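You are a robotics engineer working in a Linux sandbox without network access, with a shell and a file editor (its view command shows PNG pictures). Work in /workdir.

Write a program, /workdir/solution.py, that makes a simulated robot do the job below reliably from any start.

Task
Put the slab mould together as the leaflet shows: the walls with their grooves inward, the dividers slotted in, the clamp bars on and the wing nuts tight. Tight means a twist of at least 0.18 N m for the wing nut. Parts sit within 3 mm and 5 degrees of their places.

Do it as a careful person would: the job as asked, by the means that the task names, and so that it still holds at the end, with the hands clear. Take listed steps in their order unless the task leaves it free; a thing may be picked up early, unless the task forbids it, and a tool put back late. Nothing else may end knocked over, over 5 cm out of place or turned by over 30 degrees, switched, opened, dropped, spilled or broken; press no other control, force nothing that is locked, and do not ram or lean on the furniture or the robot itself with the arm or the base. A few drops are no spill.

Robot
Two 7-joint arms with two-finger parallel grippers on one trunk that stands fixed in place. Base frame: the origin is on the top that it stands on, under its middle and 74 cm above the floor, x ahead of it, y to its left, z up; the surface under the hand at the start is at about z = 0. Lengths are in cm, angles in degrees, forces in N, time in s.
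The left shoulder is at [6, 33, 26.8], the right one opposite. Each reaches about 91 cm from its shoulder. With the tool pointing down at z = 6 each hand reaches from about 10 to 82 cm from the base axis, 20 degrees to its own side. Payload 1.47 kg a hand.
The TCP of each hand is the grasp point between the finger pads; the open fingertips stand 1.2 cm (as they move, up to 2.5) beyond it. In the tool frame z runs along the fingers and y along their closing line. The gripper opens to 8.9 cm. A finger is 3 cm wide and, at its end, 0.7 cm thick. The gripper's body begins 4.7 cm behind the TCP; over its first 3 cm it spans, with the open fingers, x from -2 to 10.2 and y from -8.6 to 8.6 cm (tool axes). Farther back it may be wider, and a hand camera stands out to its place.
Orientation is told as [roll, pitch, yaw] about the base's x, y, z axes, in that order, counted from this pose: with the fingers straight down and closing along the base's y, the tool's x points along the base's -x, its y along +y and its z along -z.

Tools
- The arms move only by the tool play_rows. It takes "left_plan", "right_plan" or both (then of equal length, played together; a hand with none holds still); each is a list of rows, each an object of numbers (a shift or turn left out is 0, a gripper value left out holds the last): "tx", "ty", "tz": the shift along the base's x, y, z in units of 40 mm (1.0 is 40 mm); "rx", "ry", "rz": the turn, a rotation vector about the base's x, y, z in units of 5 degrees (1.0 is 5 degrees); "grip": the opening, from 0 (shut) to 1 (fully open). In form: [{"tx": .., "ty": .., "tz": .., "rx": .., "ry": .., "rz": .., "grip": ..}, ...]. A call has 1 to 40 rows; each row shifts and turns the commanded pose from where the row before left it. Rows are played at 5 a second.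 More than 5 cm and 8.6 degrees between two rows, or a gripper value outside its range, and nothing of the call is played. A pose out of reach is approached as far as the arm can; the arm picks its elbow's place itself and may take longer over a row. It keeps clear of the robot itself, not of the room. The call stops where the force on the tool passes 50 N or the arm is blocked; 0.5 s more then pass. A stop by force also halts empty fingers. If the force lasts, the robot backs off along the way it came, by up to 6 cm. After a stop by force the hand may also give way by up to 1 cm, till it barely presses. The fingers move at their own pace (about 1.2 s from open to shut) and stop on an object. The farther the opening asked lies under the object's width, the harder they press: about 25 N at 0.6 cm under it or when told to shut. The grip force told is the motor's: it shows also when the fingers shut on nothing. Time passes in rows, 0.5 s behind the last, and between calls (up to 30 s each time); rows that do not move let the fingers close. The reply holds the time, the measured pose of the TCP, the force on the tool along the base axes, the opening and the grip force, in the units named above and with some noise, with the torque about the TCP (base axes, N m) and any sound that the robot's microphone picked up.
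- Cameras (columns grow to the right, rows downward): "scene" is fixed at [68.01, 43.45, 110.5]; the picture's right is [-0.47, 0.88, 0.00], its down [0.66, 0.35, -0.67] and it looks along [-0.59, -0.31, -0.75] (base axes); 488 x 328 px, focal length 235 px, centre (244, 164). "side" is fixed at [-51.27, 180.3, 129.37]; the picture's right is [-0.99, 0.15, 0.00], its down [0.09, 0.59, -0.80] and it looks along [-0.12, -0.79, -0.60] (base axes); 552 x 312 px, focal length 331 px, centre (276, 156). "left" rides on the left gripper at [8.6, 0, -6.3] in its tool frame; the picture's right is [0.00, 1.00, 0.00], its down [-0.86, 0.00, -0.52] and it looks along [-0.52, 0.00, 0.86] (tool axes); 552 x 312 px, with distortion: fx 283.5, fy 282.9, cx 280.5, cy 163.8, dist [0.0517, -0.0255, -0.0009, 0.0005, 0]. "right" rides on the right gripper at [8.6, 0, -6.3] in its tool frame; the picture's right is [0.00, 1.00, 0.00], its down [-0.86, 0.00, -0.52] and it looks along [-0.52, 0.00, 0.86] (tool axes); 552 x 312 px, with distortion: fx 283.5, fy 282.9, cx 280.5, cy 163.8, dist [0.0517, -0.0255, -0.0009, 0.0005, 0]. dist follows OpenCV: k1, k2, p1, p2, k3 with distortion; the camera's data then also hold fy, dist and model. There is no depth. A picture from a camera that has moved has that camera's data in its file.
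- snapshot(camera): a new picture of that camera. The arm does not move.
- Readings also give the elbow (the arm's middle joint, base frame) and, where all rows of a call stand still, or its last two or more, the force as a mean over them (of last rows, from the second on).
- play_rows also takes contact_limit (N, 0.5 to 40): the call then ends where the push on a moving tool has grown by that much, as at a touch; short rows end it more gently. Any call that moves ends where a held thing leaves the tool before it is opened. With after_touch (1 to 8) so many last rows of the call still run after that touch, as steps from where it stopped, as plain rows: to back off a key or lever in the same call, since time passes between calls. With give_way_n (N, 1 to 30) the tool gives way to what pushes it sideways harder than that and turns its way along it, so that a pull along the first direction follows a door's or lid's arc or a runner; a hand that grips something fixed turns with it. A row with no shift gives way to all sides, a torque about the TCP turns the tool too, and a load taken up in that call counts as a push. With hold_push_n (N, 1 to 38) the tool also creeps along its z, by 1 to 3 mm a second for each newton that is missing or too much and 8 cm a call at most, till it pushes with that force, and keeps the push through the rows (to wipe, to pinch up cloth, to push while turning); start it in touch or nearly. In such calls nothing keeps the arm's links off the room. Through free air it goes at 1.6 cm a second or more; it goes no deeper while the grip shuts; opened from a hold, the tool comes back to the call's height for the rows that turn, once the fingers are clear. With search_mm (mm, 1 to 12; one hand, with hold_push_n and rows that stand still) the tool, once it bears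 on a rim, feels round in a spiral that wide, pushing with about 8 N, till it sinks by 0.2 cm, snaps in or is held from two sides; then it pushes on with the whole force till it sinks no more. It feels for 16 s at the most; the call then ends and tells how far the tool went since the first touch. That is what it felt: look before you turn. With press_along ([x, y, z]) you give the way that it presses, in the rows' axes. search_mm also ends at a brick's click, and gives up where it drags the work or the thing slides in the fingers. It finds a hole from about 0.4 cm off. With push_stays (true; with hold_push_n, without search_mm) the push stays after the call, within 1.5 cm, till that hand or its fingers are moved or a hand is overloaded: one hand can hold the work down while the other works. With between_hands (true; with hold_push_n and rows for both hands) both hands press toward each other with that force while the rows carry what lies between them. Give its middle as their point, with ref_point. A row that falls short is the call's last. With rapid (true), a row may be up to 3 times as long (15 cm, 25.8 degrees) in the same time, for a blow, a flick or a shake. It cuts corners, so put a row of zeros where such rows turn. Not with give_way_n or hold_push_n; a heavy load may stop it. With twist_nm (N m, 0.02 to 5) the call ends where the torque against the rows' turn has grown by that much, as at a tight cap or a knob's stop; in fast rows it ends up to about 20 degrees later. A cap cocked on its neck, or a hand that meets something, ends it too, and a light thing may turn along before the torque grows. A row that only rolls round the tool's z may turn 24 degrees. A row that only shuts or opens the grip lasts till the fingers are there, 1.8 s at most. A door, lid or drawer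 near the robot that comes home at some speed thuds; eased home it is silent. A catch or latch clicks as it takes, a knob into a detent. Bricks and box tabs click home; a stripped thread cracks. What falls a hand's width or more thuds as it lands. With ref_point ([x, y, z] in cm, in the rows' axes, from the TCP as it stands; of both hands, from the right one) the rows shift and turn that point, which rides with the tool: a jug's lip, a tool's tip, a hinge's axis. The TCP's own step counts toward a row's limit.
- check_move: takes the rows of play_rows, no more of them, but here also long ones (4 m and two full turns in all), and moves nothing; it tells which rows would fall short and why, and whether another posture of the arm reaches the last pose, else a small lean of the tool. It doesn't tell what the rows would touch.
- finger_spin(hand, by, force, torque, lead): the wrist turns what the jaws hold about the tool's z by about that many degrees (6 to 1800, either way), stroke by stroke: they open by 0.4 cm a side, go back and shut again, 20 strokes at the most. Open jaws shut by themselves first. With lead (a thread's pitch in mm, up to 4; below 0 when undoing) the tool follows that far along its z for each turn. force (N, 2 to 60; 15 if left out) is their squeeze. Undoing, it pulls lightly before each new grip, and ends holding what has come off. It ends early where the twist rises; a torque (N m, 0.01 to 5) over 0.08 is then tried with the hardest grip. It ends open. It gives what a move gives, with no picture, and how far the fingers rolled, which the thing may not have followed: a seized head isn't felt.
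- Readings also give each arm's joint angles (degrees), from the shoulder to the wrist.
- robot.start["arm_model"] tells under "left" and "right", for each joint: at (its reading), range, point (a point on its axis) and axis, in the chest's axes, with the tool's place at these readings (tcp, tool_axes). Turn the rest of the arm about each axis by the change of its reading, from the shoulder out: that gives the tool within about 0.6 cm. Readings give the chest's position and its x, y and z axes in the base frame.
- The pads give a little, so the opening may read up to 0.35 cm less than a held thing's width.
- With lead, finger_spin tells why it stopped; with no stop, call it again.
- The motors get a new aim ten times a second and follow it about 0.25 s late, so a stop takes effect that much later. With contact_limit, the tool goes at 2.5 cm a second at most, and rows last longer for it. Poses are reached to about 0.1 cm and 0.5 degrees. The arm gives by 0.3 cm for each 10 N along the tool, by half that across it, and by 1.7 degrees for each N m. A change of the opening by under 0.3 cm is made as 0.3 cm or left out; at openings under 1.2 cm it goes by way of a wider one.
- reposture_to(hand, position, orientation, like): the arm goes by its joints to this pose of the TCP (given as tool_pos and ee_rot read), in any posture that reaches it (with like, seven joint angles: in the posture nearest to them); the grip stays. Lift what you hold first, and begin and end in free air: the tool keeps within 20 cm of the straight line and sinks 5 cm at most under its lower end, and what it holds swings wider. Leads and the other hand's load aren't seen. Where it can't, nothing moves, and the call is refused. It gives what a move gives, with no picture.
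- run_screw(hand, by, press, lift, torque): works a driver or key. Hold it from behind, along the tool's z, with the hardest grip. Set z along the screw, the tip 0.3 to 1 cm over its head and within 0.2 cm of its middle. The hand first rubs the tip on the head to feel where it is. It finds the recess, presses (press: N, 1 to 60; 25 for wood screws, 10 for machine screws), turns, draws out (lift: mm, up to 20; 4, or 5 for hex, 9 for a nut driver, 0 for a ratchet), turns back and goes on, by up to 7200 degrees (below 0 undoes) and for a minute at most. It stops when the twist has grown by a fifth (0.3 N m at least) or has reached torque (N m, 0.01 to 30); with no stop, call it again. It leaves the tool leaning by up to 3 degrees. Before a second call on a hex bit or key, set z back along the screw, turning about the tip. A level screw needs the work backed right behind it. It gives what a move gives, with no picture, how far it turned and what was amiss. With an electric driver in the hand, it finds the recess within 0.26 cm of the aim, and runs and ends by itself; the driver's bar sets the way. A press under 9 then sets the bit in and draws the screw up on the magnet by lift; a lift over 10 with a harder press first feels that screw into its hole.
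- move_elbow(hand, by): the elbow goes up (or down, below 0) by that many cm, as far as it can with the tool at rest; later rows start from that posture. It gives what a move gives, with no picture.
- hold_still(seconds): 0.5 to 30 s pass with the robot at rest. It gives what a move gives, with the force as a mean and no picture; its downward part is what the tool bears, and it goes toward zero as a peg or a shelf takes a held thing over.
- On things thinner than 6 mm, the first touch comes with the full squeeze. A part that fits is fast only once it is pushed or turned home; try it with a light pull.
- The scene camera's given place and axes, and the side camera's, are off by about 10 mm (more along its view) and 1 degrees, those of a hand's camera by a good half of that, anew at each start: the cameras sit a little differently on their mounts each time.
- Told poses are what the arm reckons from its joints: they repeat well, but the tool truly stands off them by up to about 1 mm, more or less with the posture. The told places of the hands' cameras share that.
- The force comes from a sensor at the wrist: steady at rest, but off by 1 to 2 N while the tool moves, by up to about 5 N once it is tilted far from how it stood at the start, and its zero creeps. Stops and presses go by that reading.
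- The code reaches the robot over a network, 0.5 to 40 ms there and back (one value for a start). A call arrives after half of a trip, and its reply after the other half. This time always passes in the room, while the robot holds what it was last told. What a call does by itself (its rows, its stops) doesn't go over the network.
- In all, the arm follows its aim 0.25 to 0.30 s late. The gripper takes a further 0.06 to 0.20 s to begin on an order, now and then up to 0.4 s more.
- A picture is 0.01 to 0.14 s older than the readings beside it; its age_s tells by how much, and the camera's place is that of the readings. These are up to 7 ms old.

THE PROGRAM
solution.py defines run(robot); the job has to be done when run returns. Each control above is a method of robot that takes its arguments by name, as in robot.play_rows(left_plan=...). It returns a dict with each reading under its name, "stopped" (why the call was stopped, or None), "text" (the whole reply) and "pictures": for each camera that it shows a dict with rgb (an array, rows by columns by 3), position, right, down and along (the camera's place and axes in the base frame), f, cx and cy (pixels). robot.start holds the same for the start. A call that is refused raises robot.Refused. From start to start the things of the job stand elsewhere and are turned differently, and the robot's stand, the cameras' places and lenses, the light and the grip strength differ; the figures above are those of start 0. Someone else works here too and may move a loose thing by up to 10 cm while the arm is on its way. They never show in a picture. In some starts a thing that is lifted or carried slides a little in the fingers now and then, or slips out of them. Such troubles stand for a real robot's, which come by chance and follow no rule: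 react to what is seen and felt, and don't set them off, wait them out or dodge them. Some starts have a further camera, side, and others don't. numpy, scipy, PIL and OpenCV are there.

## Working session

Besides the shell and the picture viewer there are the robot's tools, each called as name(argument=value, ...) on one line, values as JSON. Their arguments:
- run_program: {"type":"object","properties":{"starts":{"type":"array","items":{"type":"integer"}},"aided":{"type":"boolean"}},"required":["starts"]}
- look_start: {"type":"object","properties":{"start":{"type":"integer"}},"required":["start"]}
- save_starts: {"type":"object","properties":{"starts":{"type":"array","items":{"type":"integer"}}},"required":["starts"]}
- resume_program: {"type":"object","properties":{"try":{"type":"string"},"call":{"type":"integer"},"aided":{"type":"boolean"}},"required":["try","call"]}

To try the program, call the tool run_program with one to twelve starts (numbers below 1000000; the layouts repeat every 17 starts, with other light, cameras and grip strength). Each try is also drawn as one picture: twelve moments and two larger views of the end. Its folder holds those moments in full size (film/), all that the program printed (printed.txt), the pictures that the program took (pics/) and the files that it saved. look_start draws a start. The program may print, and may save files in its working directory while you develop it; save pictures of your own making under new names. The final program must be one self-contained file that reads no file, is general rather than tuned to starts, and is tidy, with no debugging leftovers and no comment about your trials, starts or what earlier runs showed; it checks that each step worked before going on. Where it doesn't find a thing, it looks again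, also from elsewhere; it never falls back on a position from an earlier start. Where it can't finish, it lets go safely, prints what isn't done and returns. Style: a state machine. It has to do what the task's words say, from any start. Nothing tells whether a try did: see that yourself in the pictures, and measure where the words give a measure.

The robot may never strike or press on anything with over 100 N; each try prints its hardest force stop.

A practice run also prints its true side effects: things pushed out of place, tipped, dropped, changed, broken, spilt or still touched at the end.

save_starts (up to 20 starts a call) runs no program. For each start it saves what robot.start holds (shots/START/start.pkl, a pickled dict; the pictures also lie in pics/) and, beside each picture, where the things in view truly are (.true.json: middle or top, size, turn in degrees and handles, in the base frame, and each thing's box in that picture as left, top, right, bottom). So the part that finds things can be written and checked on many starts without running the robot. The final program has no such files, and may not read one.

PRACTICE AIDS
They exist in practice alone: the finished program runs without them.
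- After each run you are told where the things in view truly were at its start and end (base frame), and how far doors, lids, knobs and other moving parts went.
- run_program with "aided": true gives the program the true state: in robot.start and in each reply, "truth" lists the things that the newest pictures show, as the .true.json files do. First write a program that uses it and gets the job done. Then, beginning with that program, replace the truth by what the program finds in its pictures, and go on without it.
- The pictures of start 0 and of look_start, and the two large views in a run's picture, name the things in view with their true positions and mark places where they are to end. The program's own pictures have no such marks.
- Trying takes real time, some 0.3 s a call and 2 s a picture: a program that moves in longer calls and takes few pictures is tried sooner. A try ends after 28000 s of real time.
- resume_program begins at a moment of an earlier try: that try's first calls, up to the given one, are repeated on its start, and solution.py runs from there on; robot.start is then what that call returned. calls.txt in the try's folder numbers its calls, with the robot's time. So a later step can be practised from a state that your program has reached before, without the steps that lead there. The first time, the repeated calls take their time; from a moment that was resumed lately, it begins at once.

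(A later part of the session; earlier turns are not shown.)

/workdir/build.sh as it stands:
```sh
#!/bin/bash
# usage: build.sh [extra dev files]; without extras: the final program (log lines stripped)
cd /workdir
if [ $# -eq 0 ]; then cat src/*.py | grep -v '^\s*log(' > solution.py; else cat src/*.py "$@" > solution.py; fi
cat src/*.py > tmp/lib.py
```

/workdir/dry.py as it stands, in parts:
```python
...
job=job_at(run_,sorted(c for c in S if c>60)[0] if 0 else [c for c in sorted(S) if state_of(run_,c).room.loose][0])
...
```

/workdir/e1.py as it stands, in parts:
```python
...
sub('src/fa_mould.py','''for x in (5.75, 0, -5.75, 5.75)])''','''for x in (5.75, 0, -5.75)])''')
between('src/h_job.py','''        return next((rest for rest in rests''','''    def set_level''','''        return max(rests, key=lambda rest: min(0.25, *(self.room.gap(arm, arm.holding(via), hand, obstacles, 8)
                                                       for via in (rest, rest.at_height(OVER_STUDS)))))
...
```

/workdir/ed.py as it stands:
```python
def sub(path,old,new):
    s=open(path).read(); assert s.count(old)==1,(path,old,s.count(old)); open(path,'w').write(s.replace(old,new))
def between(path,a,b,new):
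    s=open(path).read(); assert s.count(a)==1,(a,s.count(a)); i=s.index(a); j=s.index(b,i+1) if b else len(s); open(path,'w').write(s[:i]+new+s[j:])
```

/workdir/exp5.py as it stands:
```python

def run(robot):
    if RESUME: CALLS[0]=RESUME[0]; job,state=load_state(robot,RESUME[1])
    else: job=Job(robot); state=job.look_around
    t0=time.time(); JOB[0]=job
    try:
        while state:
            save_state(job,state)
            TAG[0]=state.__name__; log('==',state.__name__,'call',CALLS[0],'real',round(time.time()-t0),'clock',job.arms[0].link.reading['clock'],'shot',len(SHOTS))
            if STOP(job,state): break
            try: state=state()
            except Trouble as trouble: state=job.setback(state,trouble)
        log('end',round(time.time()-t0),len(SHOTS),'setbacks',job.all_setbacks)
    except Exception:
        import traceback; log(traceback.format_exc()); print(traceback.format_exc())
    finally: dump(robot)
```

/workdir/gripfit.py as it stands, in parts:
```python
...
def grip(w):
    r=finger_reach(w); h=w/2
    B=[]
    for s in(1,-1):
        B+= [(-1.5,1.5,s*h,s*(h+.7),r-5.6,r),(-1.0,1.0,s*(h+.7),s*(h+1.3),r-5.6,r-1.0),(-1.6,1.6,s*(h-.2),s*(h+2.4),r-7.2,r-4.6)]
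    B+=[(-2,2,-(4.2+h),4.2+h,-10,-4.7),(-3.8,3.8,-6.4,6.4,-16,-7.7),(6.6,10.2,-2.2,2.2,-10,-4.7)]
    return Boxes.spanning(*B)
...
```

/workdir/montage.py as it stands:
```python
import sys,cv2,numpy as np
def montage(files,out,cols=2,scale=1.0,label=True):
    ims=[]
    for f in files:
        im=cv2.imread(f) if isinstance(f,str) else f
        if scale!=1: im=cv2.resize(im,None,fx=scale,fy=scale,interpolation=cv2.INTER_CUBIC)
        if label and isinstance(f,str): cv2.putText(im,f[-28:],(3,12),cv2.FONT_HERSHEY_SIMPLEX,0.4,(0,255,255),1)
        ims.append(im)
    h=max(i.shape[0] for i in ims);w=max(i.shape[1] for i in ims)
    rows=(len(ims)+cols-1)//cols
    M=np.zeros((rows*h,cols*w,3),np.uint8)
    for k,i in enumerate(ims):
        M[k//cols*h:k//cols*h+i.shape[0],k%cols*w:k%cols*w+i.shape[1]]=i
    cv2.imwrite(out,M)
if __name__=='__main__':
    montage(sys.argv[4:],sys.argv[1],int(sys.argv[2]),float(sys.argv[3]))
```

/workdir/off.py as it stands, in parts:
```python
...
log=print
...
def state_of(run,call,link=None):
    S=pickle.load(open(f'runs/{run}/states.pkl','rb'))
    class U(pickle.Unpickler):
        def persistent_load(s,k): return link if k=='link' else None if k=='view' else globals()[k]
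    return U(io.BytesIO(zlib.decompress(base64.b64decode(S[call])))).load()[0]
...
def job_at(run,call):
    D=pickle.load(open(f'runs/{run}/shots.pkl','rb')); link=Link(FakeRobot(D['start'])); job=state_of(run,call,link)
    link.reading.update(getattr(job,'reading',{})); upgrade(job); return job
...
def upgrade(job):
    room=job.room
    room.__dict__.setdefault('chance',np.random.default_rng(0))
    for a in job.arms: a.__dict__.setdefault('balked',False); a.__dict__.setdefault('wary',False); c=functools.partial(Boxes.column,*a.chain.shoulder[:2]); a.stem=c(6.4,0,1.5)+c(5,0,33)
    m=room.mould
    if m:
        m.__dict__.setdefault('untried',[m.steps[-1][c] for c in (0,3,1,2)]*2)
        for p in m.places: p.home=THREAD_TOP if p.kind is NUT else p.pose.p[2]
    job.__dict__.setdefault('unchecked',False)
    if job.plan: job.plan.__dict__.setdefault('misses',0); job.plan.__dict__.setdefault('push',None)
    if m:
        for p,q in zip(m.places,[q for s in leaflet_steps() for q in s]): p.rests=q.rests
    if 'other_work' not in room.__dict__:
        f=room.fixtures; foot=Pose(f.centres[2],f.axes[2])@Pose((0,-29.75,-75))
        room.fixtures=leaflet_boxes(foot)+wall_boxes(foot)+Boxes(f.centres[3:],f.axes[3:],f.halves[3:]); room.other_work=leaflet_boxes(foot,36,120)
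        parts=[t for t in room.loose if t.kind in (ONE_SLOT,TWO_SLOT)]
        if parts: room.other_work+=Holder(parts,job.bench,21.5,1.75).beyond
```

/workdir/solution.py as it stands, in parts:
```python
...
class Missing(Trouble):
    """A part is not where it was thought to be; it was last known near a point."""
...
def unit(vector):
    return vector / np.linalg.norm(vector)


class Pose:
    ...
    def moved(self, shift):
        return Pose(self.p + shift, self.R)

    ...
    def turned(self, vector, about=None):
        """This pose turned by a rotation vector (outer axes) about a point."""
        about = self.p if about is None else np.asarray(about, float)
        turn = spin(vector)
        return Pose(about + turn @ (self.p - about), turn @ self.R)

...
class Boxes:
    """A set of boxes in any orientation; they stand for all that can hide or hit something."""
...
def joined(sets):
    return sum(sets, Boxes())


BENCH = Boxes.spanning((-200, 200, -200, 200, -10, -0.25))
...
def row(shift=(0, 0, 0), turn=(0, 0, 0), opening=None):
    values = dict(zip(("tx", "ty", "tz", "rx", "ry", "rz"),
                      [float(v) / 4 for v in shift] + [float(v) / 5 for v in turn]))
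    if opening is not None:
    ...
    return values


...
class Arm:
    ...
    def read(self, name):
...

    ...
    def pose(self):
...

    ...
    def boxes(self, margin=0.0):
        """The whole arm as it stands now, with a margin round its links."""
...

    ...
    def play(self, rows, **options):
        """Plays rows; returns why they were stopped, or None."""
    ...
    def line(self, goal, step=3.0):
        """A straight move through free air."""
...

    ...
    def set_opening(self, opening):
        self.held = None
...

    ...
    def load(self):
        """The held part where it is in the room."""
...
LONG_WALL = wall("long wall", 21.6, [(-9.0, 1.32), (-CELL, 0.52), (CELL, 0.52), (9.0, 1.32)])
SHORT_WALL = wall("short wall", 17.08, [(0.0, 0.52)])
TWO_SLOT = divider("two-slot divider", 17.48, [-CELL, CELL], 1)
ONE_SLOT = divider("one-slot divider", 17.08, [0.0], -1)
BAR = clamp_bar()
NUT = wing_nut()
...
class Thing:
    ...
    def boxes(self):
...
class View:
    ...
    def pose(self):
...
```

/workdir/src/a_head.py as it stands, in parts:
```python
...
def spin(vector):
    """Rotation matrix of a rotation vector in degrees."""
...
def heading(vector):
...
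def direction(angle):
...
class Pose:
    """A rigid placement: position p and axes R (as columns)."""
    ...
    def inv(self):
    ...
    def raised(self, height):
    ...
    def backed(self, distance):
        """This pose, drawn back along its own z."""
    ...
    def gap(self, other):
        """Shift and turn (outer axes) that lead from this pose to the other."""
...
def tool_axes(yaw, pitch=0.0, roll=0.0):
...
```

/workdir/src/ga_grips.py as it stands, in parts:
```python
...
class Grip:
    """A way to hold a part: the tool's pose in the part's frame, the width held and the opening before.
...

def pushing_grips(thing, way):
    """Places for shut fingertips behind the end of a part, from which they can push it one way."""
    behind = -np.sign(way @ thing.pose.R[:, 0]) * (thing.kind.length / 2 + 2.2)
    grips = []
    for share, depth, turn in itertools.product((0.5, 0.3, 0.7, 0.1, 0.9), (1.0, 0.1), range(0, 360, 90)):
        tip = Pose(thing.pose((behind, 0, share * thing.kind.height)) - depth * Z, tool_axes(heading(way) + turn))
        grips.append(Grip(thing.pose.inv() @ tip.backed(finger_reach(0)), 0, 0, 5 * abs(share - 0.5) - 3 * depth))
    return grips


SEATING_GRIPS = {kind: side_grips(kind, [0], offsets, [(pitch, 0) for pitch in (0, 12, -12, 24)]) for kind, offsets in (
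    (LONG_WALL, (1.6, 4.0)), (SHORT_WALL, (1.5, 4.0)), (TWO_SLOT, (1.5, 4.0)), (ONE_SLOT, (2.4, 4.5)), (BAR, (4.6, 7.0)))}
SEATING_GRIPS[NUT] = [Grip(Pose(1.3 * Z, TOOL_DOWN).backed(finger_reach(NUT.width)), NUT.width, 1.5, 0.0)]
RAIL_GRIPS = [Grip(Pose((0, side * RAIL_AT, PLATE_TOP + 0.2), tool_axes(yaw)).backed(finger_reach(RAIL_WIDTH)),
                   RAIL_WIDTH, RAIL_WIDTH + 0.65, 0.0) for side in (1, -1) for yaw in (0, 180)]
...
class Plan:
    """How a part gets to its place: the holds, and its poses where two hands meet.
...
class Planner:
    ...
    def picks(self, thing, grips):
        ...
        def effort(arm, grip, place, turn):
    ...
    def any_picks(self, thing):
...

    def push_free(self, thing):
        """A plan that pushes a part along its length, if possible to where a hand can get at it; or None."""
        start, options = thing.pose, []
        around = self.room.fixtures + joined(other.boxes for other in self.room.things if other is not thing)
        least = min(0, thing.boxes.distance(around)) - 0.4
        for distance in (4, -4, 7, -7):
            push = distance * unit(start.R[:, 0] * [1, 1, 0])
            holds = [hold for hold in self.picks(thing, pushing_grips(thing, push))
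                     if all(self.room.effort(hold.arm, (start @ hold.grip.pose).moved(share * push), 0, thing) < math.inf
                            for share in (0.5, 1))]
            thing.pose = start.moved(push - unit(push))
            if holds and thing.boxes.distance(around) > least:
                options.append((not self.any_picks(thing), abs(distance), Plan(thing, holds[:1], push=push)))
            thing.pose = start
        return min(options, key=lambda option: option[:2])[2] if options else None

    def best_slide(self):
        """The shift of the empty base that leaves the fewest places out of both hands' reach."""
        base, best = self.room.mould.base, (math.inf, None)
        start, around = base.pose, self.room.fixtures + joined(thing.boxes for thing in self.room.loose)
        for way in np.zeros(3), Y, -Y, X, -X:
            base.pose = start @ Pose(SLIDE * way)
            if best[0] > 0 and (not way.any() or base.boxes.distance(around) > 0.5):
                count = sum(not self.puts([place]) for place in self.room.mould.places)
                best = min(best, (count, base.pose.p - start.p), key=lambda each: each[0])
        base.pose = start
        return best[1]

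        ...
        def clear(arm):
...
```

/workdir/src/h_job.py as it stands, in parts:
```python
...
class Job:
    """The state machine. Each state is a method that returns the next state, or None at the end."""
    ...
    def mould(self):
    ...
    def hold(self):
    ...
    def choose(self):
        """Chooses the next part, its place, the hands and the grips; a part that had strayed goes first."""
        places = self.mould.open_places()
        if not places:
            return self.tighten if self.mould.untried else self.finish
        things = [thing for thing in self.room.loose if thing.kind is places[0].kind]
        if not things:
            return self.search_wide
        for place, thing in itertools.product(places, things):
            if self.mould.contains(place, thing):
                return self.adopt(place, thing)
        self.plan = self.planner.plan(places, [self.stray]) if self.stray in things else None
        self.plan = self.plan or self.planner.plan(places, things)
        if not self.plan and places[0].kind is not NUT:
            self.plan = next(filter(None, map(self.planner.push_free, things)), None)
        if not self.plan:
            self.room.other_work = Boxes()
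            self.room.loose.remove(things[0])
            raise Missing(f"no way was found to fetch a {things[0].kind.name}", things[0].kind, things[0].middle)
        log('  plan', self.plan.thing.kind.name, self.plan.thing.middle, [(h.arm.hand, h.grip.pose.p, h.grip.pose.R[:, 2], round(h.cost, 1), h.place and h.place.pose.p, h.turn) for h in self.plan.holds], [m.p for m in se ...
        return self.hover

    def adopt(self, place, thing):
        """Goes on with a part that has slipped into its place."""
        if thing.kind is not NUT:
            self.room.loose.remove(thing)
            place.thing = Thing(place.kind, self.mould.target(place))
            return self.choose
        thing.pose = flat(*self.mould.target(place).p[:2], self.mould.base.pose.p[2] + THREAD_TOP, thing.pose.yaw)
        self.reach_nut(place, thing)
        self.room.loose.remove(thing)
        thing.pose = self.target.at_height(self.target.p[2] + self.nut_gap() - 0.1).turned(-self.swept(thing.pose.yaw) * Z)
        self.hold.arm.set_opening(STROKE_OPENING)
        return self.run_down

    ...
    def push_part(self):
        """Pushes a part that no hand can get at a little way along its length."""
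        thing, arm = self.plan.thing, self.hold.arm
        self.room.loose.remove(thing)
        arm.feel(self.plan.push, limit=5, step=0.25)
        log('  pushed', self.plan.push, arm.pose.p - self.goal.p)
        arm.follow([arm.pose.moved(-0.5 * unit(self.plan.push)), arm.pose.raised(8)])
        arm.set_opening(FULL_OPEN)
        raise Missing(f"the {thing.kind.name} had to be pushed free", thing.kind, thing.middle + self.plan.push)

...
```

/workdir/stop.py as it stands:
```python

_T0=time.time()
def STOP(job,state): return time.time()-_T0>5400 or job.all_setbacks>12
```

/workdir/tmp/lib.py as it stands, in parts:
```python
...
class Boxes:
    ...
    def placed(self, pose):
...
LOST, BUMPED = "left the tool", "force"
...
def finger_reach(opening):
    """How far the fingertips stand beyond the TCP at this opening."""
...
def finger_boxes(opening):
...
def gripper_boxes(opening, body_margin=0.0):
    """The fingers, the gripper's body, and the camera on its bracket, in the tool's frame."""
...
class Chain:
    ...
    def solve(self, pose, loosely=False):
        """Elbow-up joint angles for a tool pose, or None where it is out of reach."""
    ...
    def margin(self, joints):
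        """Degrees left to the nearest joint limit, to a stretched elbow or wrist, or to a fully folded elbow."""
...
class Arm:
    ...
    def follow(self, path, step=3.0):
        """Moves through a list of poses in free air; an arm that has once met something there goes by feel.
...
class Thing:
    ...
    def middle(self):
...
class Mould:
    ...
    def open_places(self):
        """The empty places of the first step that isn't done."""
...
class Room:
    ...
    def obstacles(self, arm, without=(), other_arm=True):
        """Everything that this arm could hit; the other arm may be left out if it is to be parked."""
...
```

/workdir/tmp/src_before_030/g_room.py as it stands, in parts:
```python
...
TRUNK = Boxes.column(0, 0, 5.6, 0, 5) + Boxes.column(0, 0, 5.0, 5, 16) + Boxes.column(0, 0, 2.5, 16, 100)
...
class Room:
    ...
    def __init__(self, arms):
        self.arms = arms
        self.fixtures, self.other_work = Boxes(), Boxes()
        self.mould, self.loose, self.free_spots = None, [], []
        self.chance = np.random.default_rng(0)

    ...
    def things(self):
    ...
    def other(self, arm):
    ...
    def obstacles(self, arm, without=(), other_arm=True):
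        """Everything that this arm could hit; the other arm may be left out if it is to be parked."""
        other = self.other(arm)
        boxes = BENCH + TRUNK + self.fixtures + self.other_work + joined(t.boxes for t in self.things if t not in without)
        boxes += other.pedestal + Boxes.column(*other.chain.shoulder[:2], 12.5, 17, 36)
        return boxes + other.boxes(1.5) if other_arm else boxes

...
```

```bash
cd /workdir && python - <<'E'
from ed import *
f='src/h_job.py'
between(f,'        self.plan = self.planner.plan(places, [self.stray]) if self.stray in things else None','            self.room.loose.remove(things[0])','''        self.plan = self.best_plan(places, things)
        if not self.plan:
''')
sub(f,'''    def adopt(self, place, thing):''','''    def best_plan(self, places, things):
        """The plan for one of the things, or None. Only where it must does a hand go where other work may stand."""
        for cautious in (True, False):
            self.room.cautious = cautious
            plan = self.planner.plan(places, [self.stray]) if self.stray in things else None
            plan = plan or self.planner.plan(places, things) or self.planner.push_free(things[0], blindly=not cautious)
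            if plan:
                return plan
        return None

    def adopt(self, place, thing):''')
f='src/ga_grips.py'
between(f,'    def push_free(self, thing):','    def best_slide(self):','''    def push_free(self, thing, blindly):
        """A plan that pushes a long part along its length to where a hand can get at it, or just anywhere; or None."""
        start, options = thing.pose, []
        around = self.room.fixtures + joined(other.boxes for other in self.room.things if other is not thing)
        least = min(0, thing.boxes.distance(around)) - 0.4
        for distance in () if thing.kind is NUT else (4, -4, 7, -7):
            push = distance * unit(start.R[:, 0] * [1, 1, 0])
            holds = [hold for hold in self.picks(thing, pushing_grips(thing, push))
                     if all(self.room.effort(hold.arm, (start @ hold.grip.pose).moved(share * push), 0, thing) < math.inf
                            for share in (0.5, 1))]
            thing.pose = start.moved(push - unit(push))
            if holds and thing.boxes.distance(around) > least:
                options.append((not self.any_picks(thing), abs(distance), Plan(thing, holds[:1], push=push)))
            thing.pose = start
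        hopeless, _, plan = min(options, key=lambda option: option[:2], default=(True, 0, None))
        return plan if blindly or not hopeless else None

''')
f='src/g_room.py'
sub(f,'''        self.fixtures, self.other_work = Boxes(), Boxes()
''','''        self.fixtures, self.other_work, self.cautious = Boxes(), Boxes(), True
''')
sub(f,'''        boxes = BENCH + TRUNK + self.fixtures + self.other_work + joined(t.boxes for t in self.things if t not in without)
''','''        boxes = BENCH + TRUNK + self.fixtures + joined(thing.boxes for thing in self.things if thing not in without)
        boxes += self.other_work if self.cautious else Boxes()
''')
E
sed -i "s/    room.__dict__.setdefault('chance',np.random.default_rng(0))/    room.__dict__.setdefault('chance',np.random.default_rng(0)); room.__dict__.setdefault('cautious',True)/" devlog.py off.py
cat > drop.py <<'E'

# dev only: lets each kind of part fall once just after it has been lifted
_T0=time.time()
DROPPED=set(); _RNG=np.random.default_rng(int(time.time()*1000)%100000)
DROP_KINDS=(LONG_WALL,SHORT_WALL,TWO_SLOT,ONE_SLOT,BAR)
def STOP(job,state): return time.time()-_T0>6000 or job.all_setbacks>25 or state==job.choose and all(p.thing for p in job.mould.steps[4])
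_pick=Job.pick_up
def pick_up(self):
    nxt=_pick(self); arm=self.hold.arm; kind=arm.held.kind
    if kind in DROP_KINDS and kind not in DROPPED:
        DROPPED.add(kind)
        side=_RNG.choice([-1,1])*_RNG.uniform(0.4,1.2); P=arm.pose
        arm.line(P.moved(side*P.R[:,1]-_RNG.uniform(0,2.5)*Z).turned(_RNG.normal()*4*P.R[:,0]+_RNG.normal()*2*Z))
        arm.set_opening(arm.opening+2); arm.play([row()]*4)
        log('  DROPPED',kind.name,side)
        raise Missing(f"the {kind.name} was let fall for practice",kind,arm.pose.p)
    return nxt
Job.pick_up=pick_up
_find=Job.find
def find(self,views,kind,point,radius):
    T=[t for t in self.arms[0].link.reading.get('truth',[]) if t['name']==kind.name]
    log('  truth',[(np.round(t['centre'],1).tolist(),t.get('yaw'),t.get('tilt')) for t in T])
    return _find(self,views,kind,point,radius)
Job.find=find
E
python - <<'E'
import pickle
D=pickle.load(open('/workdir/runs/030_start49/shots.pkl','rb')); print([t for t in D['shots'][2]['reading']['truth'] if t['name']=='long wall'][0])
E
./build.sh devlog.py drop.py exp5.py; python -c "import ast;ast.parse(open('/workdir/solution.py').read())"; cat dryall.sh; ./dryall.sh 0 1 5 2>&1 | tail
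```

```text
{'name': 'long wall', 'centre': [34.4, 19.3, 3.3], 'size': [21.6, 1.2, 5.0], 'yaw': -179.0, 'tilt': 0, 'foot_top_z': [0.8, 5.8]}
#!/bin/bash
cd /workdir; L=${@:-$(seq 0 16)}
export OMP_NUM_THREADS=1 OPENBLAS_NUM_THREADS=1
echo $L | tr ' ' '\n' | xargs -P2 -I{} sh -c 'python dry.py {} > tmp/dry{}.txt 2>&1'
for n in $L; do grep -v "put together" tmp/dry$n.txt | tail -12 | cut -c1-260; done
Traceback (most recent call last):
  File "/workdir/dry.py", line 54, in <module>
    try: state=state()
               ~~~~~^^
  File "<string>", line 2253, in size_up
  File "<string>", line 869, in fit
AttributeError: 'NoneType' object has no attribute 'colours'
   NOT FOUND wing nut
022_start5 lon:r0 lon:r1 sho:r0 sho:r1 two:l0 one:r1 one:r1 cla:r0 cla:r1 win:rl3 win:rl2 win:lr4 rows 3934 cpu 41
       lon0/2 lon0/2 sho0/3 sho0/3 two1/7 one0/5 one0/5 cla0/2 cla0/2
```

```bash
cd /workdir && sed -n 1,70p dry.py | cut -c1-220; head -5 tmp/dry0.txt tmp/dry1.txt | cut -c1-200
```

```text
"""offline dry run: python dry.py RUN [v]"""
from off import *
import off
run_=sys.argv[1]; run_=run_ if '_' in run_ else ('015_start2' if run_=='2' else glob.glob(f'runs/02[23]_start{run_}')[0][5:]); verbose=len(sys.argv)>2
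S=pickle.load(open(f'runs/{run_}/states.pkl','rb'))
job=job_at(run_,sorted(c for c in S if c>60)[0] if 0 else [c for c in sorted(S) if state_of(run_,c).room.loose][0])
off.log=(lambda *a: print(*a)) if verbose else (lambda *a: None)
off.said=lambda t:''
for a in job.arms: a.link.reading.setdefault('text',''); a.link.reading['text']=''
STATE=['']; ROWS=[0]; WORST={}
def play(self,rows,**o):
    pose=self.pose; op=None
    for r in rows:
        pose=Pose(pose.p+4*np.array([r['tx'],r['ty'],r['tz']]),spin(5*np.array([r['rx'],r['ry'],r['rz']]))@pose.R)
        if 'grip' in r: op=r['grip']*FULL_OPEN
    ROWS[0]+=len(rows)
    j=self.chain.solve(pose,True)
    if j is None or self.chain.margin(j)<0: print('   UNREACHABLE',STATE[0],self.hand,pose.p,j)
    if j is None: return 'blocked'
    if op==0: op=WIDTH[0]
    put(self,pose,op); return None
WIDTH=[0]; RESTS=[]
Arm.play=play; Arm.reposture=lambda s,g: put(s,g); Arm.straighten=lambda s:None
Arm.wrench=lambda s:[]; Arm.settle=lambda s,g,**k: put(s,g); Arm.twist=lambda s,n: 0 if n==2 else 1
Room.view=lambda s,a: None; off.relocate=lambda *a:True; off.refit=lambda *a,**k:True
Mould.measure=lambda *a,**k: []
Job.measure=lambda *a:True
def feel(self,shift,limit=3.,step=.15):
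    shift=np.array(shift,float); s=STATE[0]; touch=False
    if s=='set_level': shift=shift+Z; touch=True; R=[flat(*job.mould.base.pose(r[:3]),job.target.yaw+r[3]) for r in job.hold.place.rests]; L=job.hold.arm.load.pose; RESTS.append('%s%d/%d'%(job.hold.place.kind.name[:3],np
    if s=='lay_down': shift=-2*Z; touch=True
    if s=='seat' and limit==4.5: shift=(job.hold.place.home-job.foot)*Z; touch=True
    if s in('let_go','run_down'): shift=-1.6*Z; touch=True
    play(self,[row(shift)]); return touch
Arm.feel=feel
def search_near(self):
    kind,pt=self.sought
    if self.plan and self.plan.spot: t=Thing(kind,Pose(self.plan.spot(2.37*Z)+.6*Z,spin(np.random.uniform(0,360)*Z)@spin(115*X)).backed(1.05)); self.room.loose.append(t); self.stray=t; self.plan=None; return self.choose
    print('   LOST',kind.name,pt); return None
Job.search_near=search_near
def search_wide(self): print('   NOT FOUND',self.mould.open_places()[0].kind.name); self.mould.open_places()[0].thing=Thing(self.mould.open_places()[0].kind,self.mould.target(self.mould.open_places()[0])); return self.ch
Job.search_wide=search_wide
_tn=Job.turn_nut
def tn(self,a,s,**k):
    _tn(self,a,s,**k); return STATE[0]=='tighten'
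Job.turn_nut=tn
np.random.seed(0); state=job.make_room; t0=time.time(); out=[]
while state:
    STATE[0]=n=state.__name__; t1=time.time()
    if job.plan: WIDTH[0]=job.plan.holds[1 if n=='hand_over' else 0].grip.width if n!='let_go' else 0
    if n=='make_room': WIDTH[0]=RAIL_WIDTH; b0=job.mould.base.pose.p
    if n=='tighten': WIDTH[0]=.37; job.arms[0].link.reading.update(left_wrist_torque=[0,0,1],right_wrist_torque=[0,0,1])
    if verbose: print('==',n)
    try: state=state()
    except Trouble as t: print('   in',n,job.plan and (job.plan.thing.kind.name,job.plan.thing.middle),end=' '); state=job.setback(state,t)
    if n=='make_room' and (b0!=job.mould.base.pose.p).any(): out.append('slide%s'%(job.mould.base.pose.p-b0).round(1))
    if time.time()-t1>20: print('   SLOW',n,round(time.time()-t1))
    if n=='choose' and state and state.__name__=='hover':
        p=job.plan; out.append(p.thing.kind.name[:3]+':'+''.join(h.arm.hand[0] for h in p.holds)+('*' if p.spot else '')+'%.0f'%sum(h.cost for h in p.holds))
    if job.all_setbacks>5: break
print(run_,' '.join(out),'rows',ROWS[0],'cpu',round(time.time()-t0)); print('      ',*RESTS)
==> tmp/dry0.txt <==
The mould is put together.
022_start0 lon:r0 lon:l0 sho:r0 sho:r2 two:l0 one:l0 one:l0 cla:r0 cla:r0 win:lr2 win:r*2 win:rl1 win:r*0 win:rl1 win:l*1 win:lr2 rows 4577 cpu 65
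       lon0/2 lon0/2 sho0/3 sho0/3 two0/7 one0/5 one0/5 cla0/2 cla0/2

==> tmp/dry1.txt <==
Traceback (most recent call last):
  File "/workdir/dry.py", line 54, in <module>
    try: state=state()
               ~~~~~^^
  File "<string>", line 2253, in size_up
```

```bash
cd /workdir && sed -i 's/^Job.measure=lambda \*a:True/Job.measure=lambda *a:True\nJob.size_up=lambda s: (print("   ASKEW",s.plan.thing.kind.name,[(h.arm.hand,h.cost,h.grip.pose.p,h.grip.pose.R[:,2],h.grip.pose.R[:,1]) for h in s.plan.holds]),s.carry)[1]/' dry.py && ./dryall.sh 1 7 11 13 2>&1 | tail -20
```

```text
   ASKEW clamp bar [('right', np.float64(6.446138926899446), array([-3.5  ,  0.447,  2.936]), array([ 0.   , -0.208, -0.978]), array([ 0.   ,  0.978, -0.208])), ('left', 0.0, array([ 3.5  , -1.625,  0.6  ]), array([ 0.,  1., -0.]), array([-0., -0., -1.])), ('r
   in choose None Setback: no way was found to fetch a clamp bar.
   SLOW choose 27
   LOST clamp bar [ 80.248 -66.179   1.359]
022_start1 lon:r0 lon:r0 sho:r0 sho:r0 two:r0 one:r0 one:r3 cla:rlr6 rows 1104 cpu 61
       lon0/2 lon0/2 sho0/3 sho0/3 two0/7 one0/5 one0/5 cla0/2
   SLOW choose 50
   ASKEW clamp bar [('right', np.float64(5.637685863301794), array([3.5  , 0.447, 2.936]), array([-0.   , -0.208, -0.978]), array([-0.   , -0.978,  0.208])), ('left', 0.0, array([-3.5  , -1.625,  0.6  ]), array([ 0.,  1., -0.]), array([0., 0., 1.])), ('right',
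022_start7 slide[ 4.  0. -0.] lon:r1 lon:r5 sho:l1 sho:r1 two:r1 one:r1 one:r1 cla:r1 cla:rlr6 win:r0 win:rl5 win:lr7 win:r*5 win:lr2 rows 3911 cpu 94
       lon0/2 lon0/2 sho2/3 sho0/3 two0/7 one0/5 one0/5 cla0/2 cla0/2
023_start11 lon:r1 lon:r2 sho:l0 sho:r1 two:r1 one:r1 one:r1 cla:r0 cla:r1 win:lr6 win:r*1 win:lr2 win:l*1 win:lr1 win:l*2 win:lr5 rows 4280 cpu 67
       lon0/2 lon0/2 sho0/3 sho0/3 two0/7 one0/5 one0/5 cla0/2 cla0/2
023_start13 slide[ 4.  -0.1  0. ] lon:l1 lon:l4 sho:l1 sho:l1 two:r1 one:r1 one:l1 cla:r0 cla:rl5 win:lr2 win:l*2 win:rl1 win:l*6 win:rl2 win:l*1 win:rl4 rows 4611 cpu 87
       lon0/2 lon0/2 sho0/3 sho0/3 two5/7 one0/5 one0/5 cla0/2 cla0/2
```

```bash
cd /workdir && cat tmp/src_before_030/*.py > tmp/lib.py && sed 's/^Job.size_up=.*$//; s/^    if n==.choose. and state and state.__name__==.hover.:/    if n=="choose" and state and state.__name__=="hover" and job.plan.thing.kind is BAR: print(job.plan.thing.middle,[(h.arm.hand,round(h.cost,1),h.grip.pose.p,h.grip.pose.R[:,2]) for h in job.plan.holds])\n&/' dry.py > dry_old.py && (python dry_old.py 1 & python dry_old.py 7; wait) 2>&1 | cut -c1-330; ./build.sh devlog.py drop.py exp5.py
```

```text
[ 76.544 -62.554   1.335] [('right', np.float64(6.4), array([-3.5  ,  0.525,  3.147]), array([ 0.   , -0.208, -0.978])), ('left', 0.0, array([ 3.5  , -1.625,  0.6  ]), array([ 0.,  1., -0.])), ('right', np.float64(0.0), array([-4.6  ,  0.   ,  2.724]), array([ 0.,  0., -1.]))]
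[ 80.248 -66.179   1.359] [('right', np.float64(11.2), array([-10.   ,   0.78 ,   3.311]), array([ 0.   , -0.309, -0.951])), ('left', 0.0, array([-3.5  , -1.625,  0.6  ]), array([ 0.,  1., -0.])), ('right', np.float64(0.4), array([ 4.6  ,  0.   , -1.524]), array([-0.,  0.,  1.]))]
The mould is put together.
022_start1 lon:r0 lon:r0 sho:r0 sho:r0 two:r0 one:r0 one:r3 cla:rlr6 cla:rlr12 win:lr0 win:lr1 win:lr4 win:r*1 win:lr2 rows 4120 cpu 73
       lon0/2 lon0/2 sho0/3 sho0/3 two0/7 one0/5 one0/5 cla0/2 cla0/2
[ 31.76  -63.214   1.316] [('right', np.float64(0.6), array([ 4.6  , -0.   ,  2.724]), array([ 0.,  0., -1.]))]
   SLOW choose 42
[ 38.357 -70.016   1.459] [('right', np.float64(5.6), array([3.5  , 0.525, 3.147]), array([-0.   , -0.208, -0.978])), ('left', 0.0, array([-3.5  , -1.625,  0.6  ]), array([ 0.,  1., -0.])), ('right', np.float64(0.6), array([ 4.6  , -0.   ,  2.724]), array([ 0.,  0., -1.]))]
The mould is put together.
022_start7 slide[ 4.  0. -0.] lon:r1 lon:r5 sho:l1 sho:r1 two:r1 one:r1 one:r1 cla:r1 cla:rlr6 win:r0 win:rl5 win:lr7 win:r*5 win:lr2 rows 3916 cpu 80
       lon0/2 lon0/2 sho2/3 sho0/3 two0/7 one0/5 one0/5 cla0/2 cla0/2
```

```bash
cd /workdir && python - <<'E'
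from ed import *
f='src/ga_grips.py'
between(f,'def pushing_grips(thing, way):','SEATING_GRIPS = {','''def pushing_grips(thing, way):
    """Places for shut fingertips just behind a part, from which they can push it one way; they may lean for reach."""
    corners, fingers, across, grips = thing.boxes.corners()[0], finger_boxes(0), np.cross(Z, way), []
    behind = thing.middle + (((corners - thing.middle) @ way).min() - 2.3) * way
    for aside, height, turn, lean in itertools.product((0, 1.5, -1.5), (0.2, 1.1, 2.2), range(0, 360, 90), (0, 25)):
        tool = Pose(behind + aside * across, spin(lean * across) @ tool_axes(heading(way) + turn)).backed(finger_reach(0))
        tool = tool.raised(corners[:, 2].min() + height - fingers.placed(tool).corners()[..., 2].min())
        before, after = (fingers.placed(tool.moved(step * way)).distance(thing.boxes) for step in (0, 2.5))
        if before > 0.3 and after < -0.15:
            grips.append(Grip(thing.pose.inv() @ tool, 0, 0, abs(aside) + height))
    return grips


''')
between(f,'    def push_free(self, thing, blindly):','    def best_slide(self):','''    def push_free(self, thing, blindly):
        """A plan that pushes a long part to where a hand can best get at it, or blindly just anywhere; or None."""
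        start, options = thing.pose, []
        around = self.room.fixtures + joined(other.boxes for other in self.room.things if other is not thing)
        least = min(0, thing.boxes.distance(around)) - 0.4
        for turn, distance in itertools.product(() if thing.kind is NUT else range(0, 360, 90), (4, 7)):
            way = direction(start.yaw + turn)
            if min(thing.boxes.placed(Pose(step * way)).distance(around) for step in range(1, distance)) > least:
                holds = [hold for hold in self.picks(thing, pushing_grips(thing, way)) if all(
                    self.room.effort(hold.arm, (start @ hold.grip.pose).moved(step * way), 0, thing) < math.inf
                    for step in (distance / 2, distance))]
                thing.pose = start.moved((distance - 1) * way)
                if holds:
                    cost = min((pick.cost for pick in self.any_picks(thing)), default=math.inf) + distance / 3
                    options.append((cost, Plan(thing, holds[:1], push=distance * way)))
                thing.pose = start
        cost, plan = min(options, key=lambda option: option[0], default=(0, None))
        return plan if blindly or cost < math.inf else None

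''')
f='src/h_job.py'
sub(f,'''        """Pushes a part that no hand can get at a little way along its length."""''','''        """Pushes a part that no hand can get at a little way on."""''')
sub(f,'''        arm.follow([arm.pose.moved(-0.5 * unit(self.plan.push)), arm.pose.raised(8)])
''','''        clear = arm.pose.moved(-0.5 * unit(self.plan.push))
        arm.follow([clear, clear.backed(8)])
''')
E
./build.sh devlog.py drop.py exp5.py; python - <<'E'
s=open('/workdir/dry.py').read()
s=s.replace("    print('   LOST',kind.name,pt); return None","    if self.plan and self.plan.push is not None: t=self.plan.thing; t.pose=t.pose.moved(self.plan.push-1.3*unit(self.plan.push)); self.room.loose.append(t); self.stray=t; print('   PUSHED',self.plan.push,self.hold.arm.hand,self.goal.R[:,2],self.goal.R[:,1],self.goal.p); self.plan=None; return self.choose\n    print('   LOST',kind.name,pt); return None")
open('/workdir/dry.py','w').write(s)
E
./dryall.sh 1 7 2>&1 | tail -20; cat > t50.py <<'E'
from off import *
job=job_at('030_start49',223)
t0=time.time(); t=job.stray
plan=job.best_plan(job.mould.open_places(),[t]); h=plan.holds[0]; P=t.pose@h.grip.pose; print(plan.push,h.arm.hand,h.cost,h.grip.width,P.p,P.R[:,1],P.R[:,2],time.time()-t0)
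plan=job.planner.push_free(t,False); h=plan.holds[0]; P=t.pose@h.grip.pose; print(plan.push,h.arm.hand,P.p,P.R[:,1],time.time()-t0)
E
python t50.py
```

```text
   ASKEW clamp bar [('right', np.float64(6.446138926899446), array([-3.5  ,  0.447,  2.936]), array([ 0.   , -0.208, -0.978]), array([ 0.   ,  0.978, -0.208])), ('left', 0.0, array([ 3.5  , -1.625,  0.6  ]), array([ 0.,  1., -0.]), array([-0., -0., -1.])), ('r
   in choose None Setback: no way was found to fetch a clamp bar.
   SLOW choose 26
   LOST clamp bar [ 80.248 -66.179   1.359]
022_start1 lon:r0 lon:r0 sho:r0 sho:r0 two:r0 one:r0 one:r3 cla:rlr6 rows 1104 cpu 52
       lon0/2 lon0/2 sho0/3 sho0/3 two0/7 one0/5 one0/5 cla0/2
   SLOW choose 40
   ASKEW clamp bar [('right', np.float64(5.637685863301794), array([3.5  , 0.447, 2.936]), array([-0.   , -0.208, -0.978]), array([-0.   , -0.978,  0.208])), ('left', 0.0, array([-3.5  , -1.625,  0.6  ]), array([ 0.,  1., -0.]), array([0., 0., 1.])), ('right',
022_start7 slide[ 4.  0. -0.] lon:r1 lon:r5 sho:l1 sho:r1 two:r1 one:r1 one:r1 cla:r1 cla:rlr6 win:r0 win:rl5 win:lr7 win:r*5 win:lr2 rows 3911 cpu 73
       lon0/2 lon0/2 sho2/3 sho0/3 two0/7 one0/5 one0/5 cla0/2 cla0/2
None left 12.16263924670821 1.2 [45.033 14.037  4.046] [-0.03   0.892 -0.452] [ 0.016 -0.452 -0.892] 3.0370657444000244
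[3.998 0.138 0.   ] right [21.514 11.289  3.466] [ 0.999  0.035 -0.   ] 12.725780010223389
```

```bash
cd /workdir && cat > t52.py <<'E'
from off import *
run_='022_start1'
S=pickle.load(open(f'runs/{run_}/states.pkl','rb'))
job=job_at(run_,[c for c in sorted(S) if state_of(run_,c).room.loose][0]); room=job.room
bars=[t for t in room.loose if t.kind is BAR]; t=max(bars,key=lambda t:t.middle[0])
room.loose=[x for x in room.loose if x.kind is NUT]+[t]
arm=room.arms[1]; print(arm.chain.shoulder,t.middle,t.pose.yaw)
around=room.fixtures+joined(o.boxes for o in room.things if o is not t); print(t.boxes.distance(around))
for turn in range(0,360,90):
    way=direction(t.pose.yaw+turn); G=pushing_grips(t,way)
    print(way,[round(t.boxes.placed(Pose(s*way)).distance(around),2) for s in (1,3,6)],len(G))
    for g in G:
        P=t.pose@g.pose; j=arm.chain.solve(P,True)
        if j is not None and g.cost<1: print('    ',P.p,P.R[:,2],P.R[:,0],j.round(),round(arm.chain.margin(j)),round(room.gap(arm,P,gripper_boxes(0,.7),room.obstacles(arm,[t],False)),2),room.effort(arm,P,0,t))
E
python t52.py
```

```text
[  6.   -32.98  26.81] [ 80.248 -66.179   1.359] 45.365102358678804
0.08615198106865346
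[0.703 0.712 0.   ] [0.09, 0.09, 0.1] 48
[-0.712  0.703  0.   ] [0.09, 0.09, 0.09] 38
[-0.703 -0.712  0.   ] [0.09, 0.09, 0.09] 24
[ 0.712 -0.703  0.   ] [0.09, 0.11, 2.46] 42
```

```bash
cd /workdir && sed -i 's/range(0, 360, 90), (0, 25)):/range(0, 360, 90), (0, 20, 35)):/' src/ga_grips.py && ./build.sh devlog.py drop.py exp5.py && python t52.py && ./dryall.sh 1
```

```text
[  6.   -32.98  26.81] [ 80.248 -66.179   1.359] 45.365102358678804
0.08615198106865346
[0.703 0.712 0.   ] [0.09, 0.09, 0.1] 60
[-0.712  0.703  0.   ] [0.09, 0.09, 0.09] 44
[-0.703 -0.712  0.   ] [0.09, 0.09, 0.09] 24
[ 0.712 -0.703  0.   ] [0.09, 0.11, 2.46] 48
   ASKEW clamp bar [('right', np.float64(6.446138926899446), array([-3.5  ,  0.447,  2.936]), array([ 0.   , -0.208, -0.978]), array([ 0.   ,  0.978, -0.208])), ('left', 0.0, array([ 3.5  , -1.625,  0.6  ]), array([ 0.,  1., -0.]), array([-0., -0., -1.])), ('r
   SLOW choose 26
   in push_part ('clamp bar', array([ 80.248, -66.179,   1.359])) Setback: the clamp bar had to be pushed free.
   PUSHED [-4.981  4.918  0.   ] right [ 0.408 -0.403 -0.819] [-0.703 -0.712  0.   ] [ 81.666 -67.58    4.724]
   ASKEW clamp bar [('right', np.float64(5.654831781509351), array([-3.5  ,  0.447,  2.936]), array([ 0.   , -0.208, -0.978]), array([ 0.   ,  0.978, -0.208])), ('left', 0.0, array([ 3.5  , -1.625,  0.6  ]), array([ 0.,  1., -0.]), array([-0., -0., -1.])), ('r
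022_start1 lon:r0 lon:r0 sho:r0 sho:r0 two:r0 one:r0 one:r3 cla:rlr6 cla:r6 cla:rlr6 win:lr0 win:lr1 win:lr4 win:r*1 win:lr2 rows 4119 cpu 112
       lon0/2 lon0/2 sho0/3 sho0/3 two0/7 one0/5 one0/5 cla0/2 cla0/2
```

```bash
cd /workdir && python - <<'E'
from ed import *
f='src/ga_grips.py'
sub(f,'.min() - 2.3) * way','.min() - 2.6) * way')
sub(f,'for step in (0, 2.5))','for step in (0, 3))')
sub(f,'after < -0.15:','after < -0.35 * thing.kind.size.min():')
E
./build.sh devlog.py drop.py exp5.py; python t50.py; ./dryall.sh 1 16 | grep -v ASKEW; ./build.sh devlog.py stop.py exp5.py
```

```text
None left 12.16263924670821 1.2 [45.033 14.037  4.046] [-0.03   0.892 -0.452] [ 0.016 -0.452 -0.892] 3.8331730365753174
[3.998 0.138 0.   ] right [22.059 11.308  3.556] [-0.939 -0.032  0.342] 16.90302348136902
   SLOW choose 23
   in push_part ('clamp bar', array([ 80.248, -66.179,   1.359])) Setback: the clamp bar had to be pushed free.
   PUSHED [-4.981  4.918  0.   ] right [ 0.408 -0.403 -0.819] [-0.703 -0.712  0.   ] [ 81.879 -67.79    3.824]
022_start1 lon:r0 lon:r0 sho:r0 sho:r0 two:r0 one:r0 one:r3 cla:rlr6 cla:r6 cla:rlr6 win:lr0 win:lr1 win:lr4 win:r*1 win:lr2 rows 4119 cpu 109
       lon0/2 lon0/2 sho0/3 sho0/3 two0/7 one0/5 one0/5 cla0/2 cla0/2
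   NOT FOUND one-slot divider
023_start16 lon:r1 lon:r7 sho:l1 sho:r1 two:r1 one:r1 cla:r1 cla:rlr6 win:lr2 win:r*3 win:lr1 win:r*5 win:lr2 win:l*1 win:lr3 rows 4351 cpu 63
       lon0/2 lon0/2 sho0/3 sho0/3 two0/7 one0/5 cla0/2 cla0/2
```

```bash
cd /workdir && sed -i 's/0, 0, abs(aside) + height))/0, 0, abs(aside) + height + lean \/ 20))/' src/ga_grips.py && ./build.sh devlog.py stop.py exp5.py && python t50.py
```

```text
None left 12.16263924670821 1.2 [45.033 14.037  4.046] [-0.03   0.892 -0.452] [ 0.016 -0.452 -0.892] 3.5972537994384766
[3.998 0.138 0.   ] right [21.215 11.279  3.466] [ 0.999  0.035 -0.   ] 16.501348972320557
```

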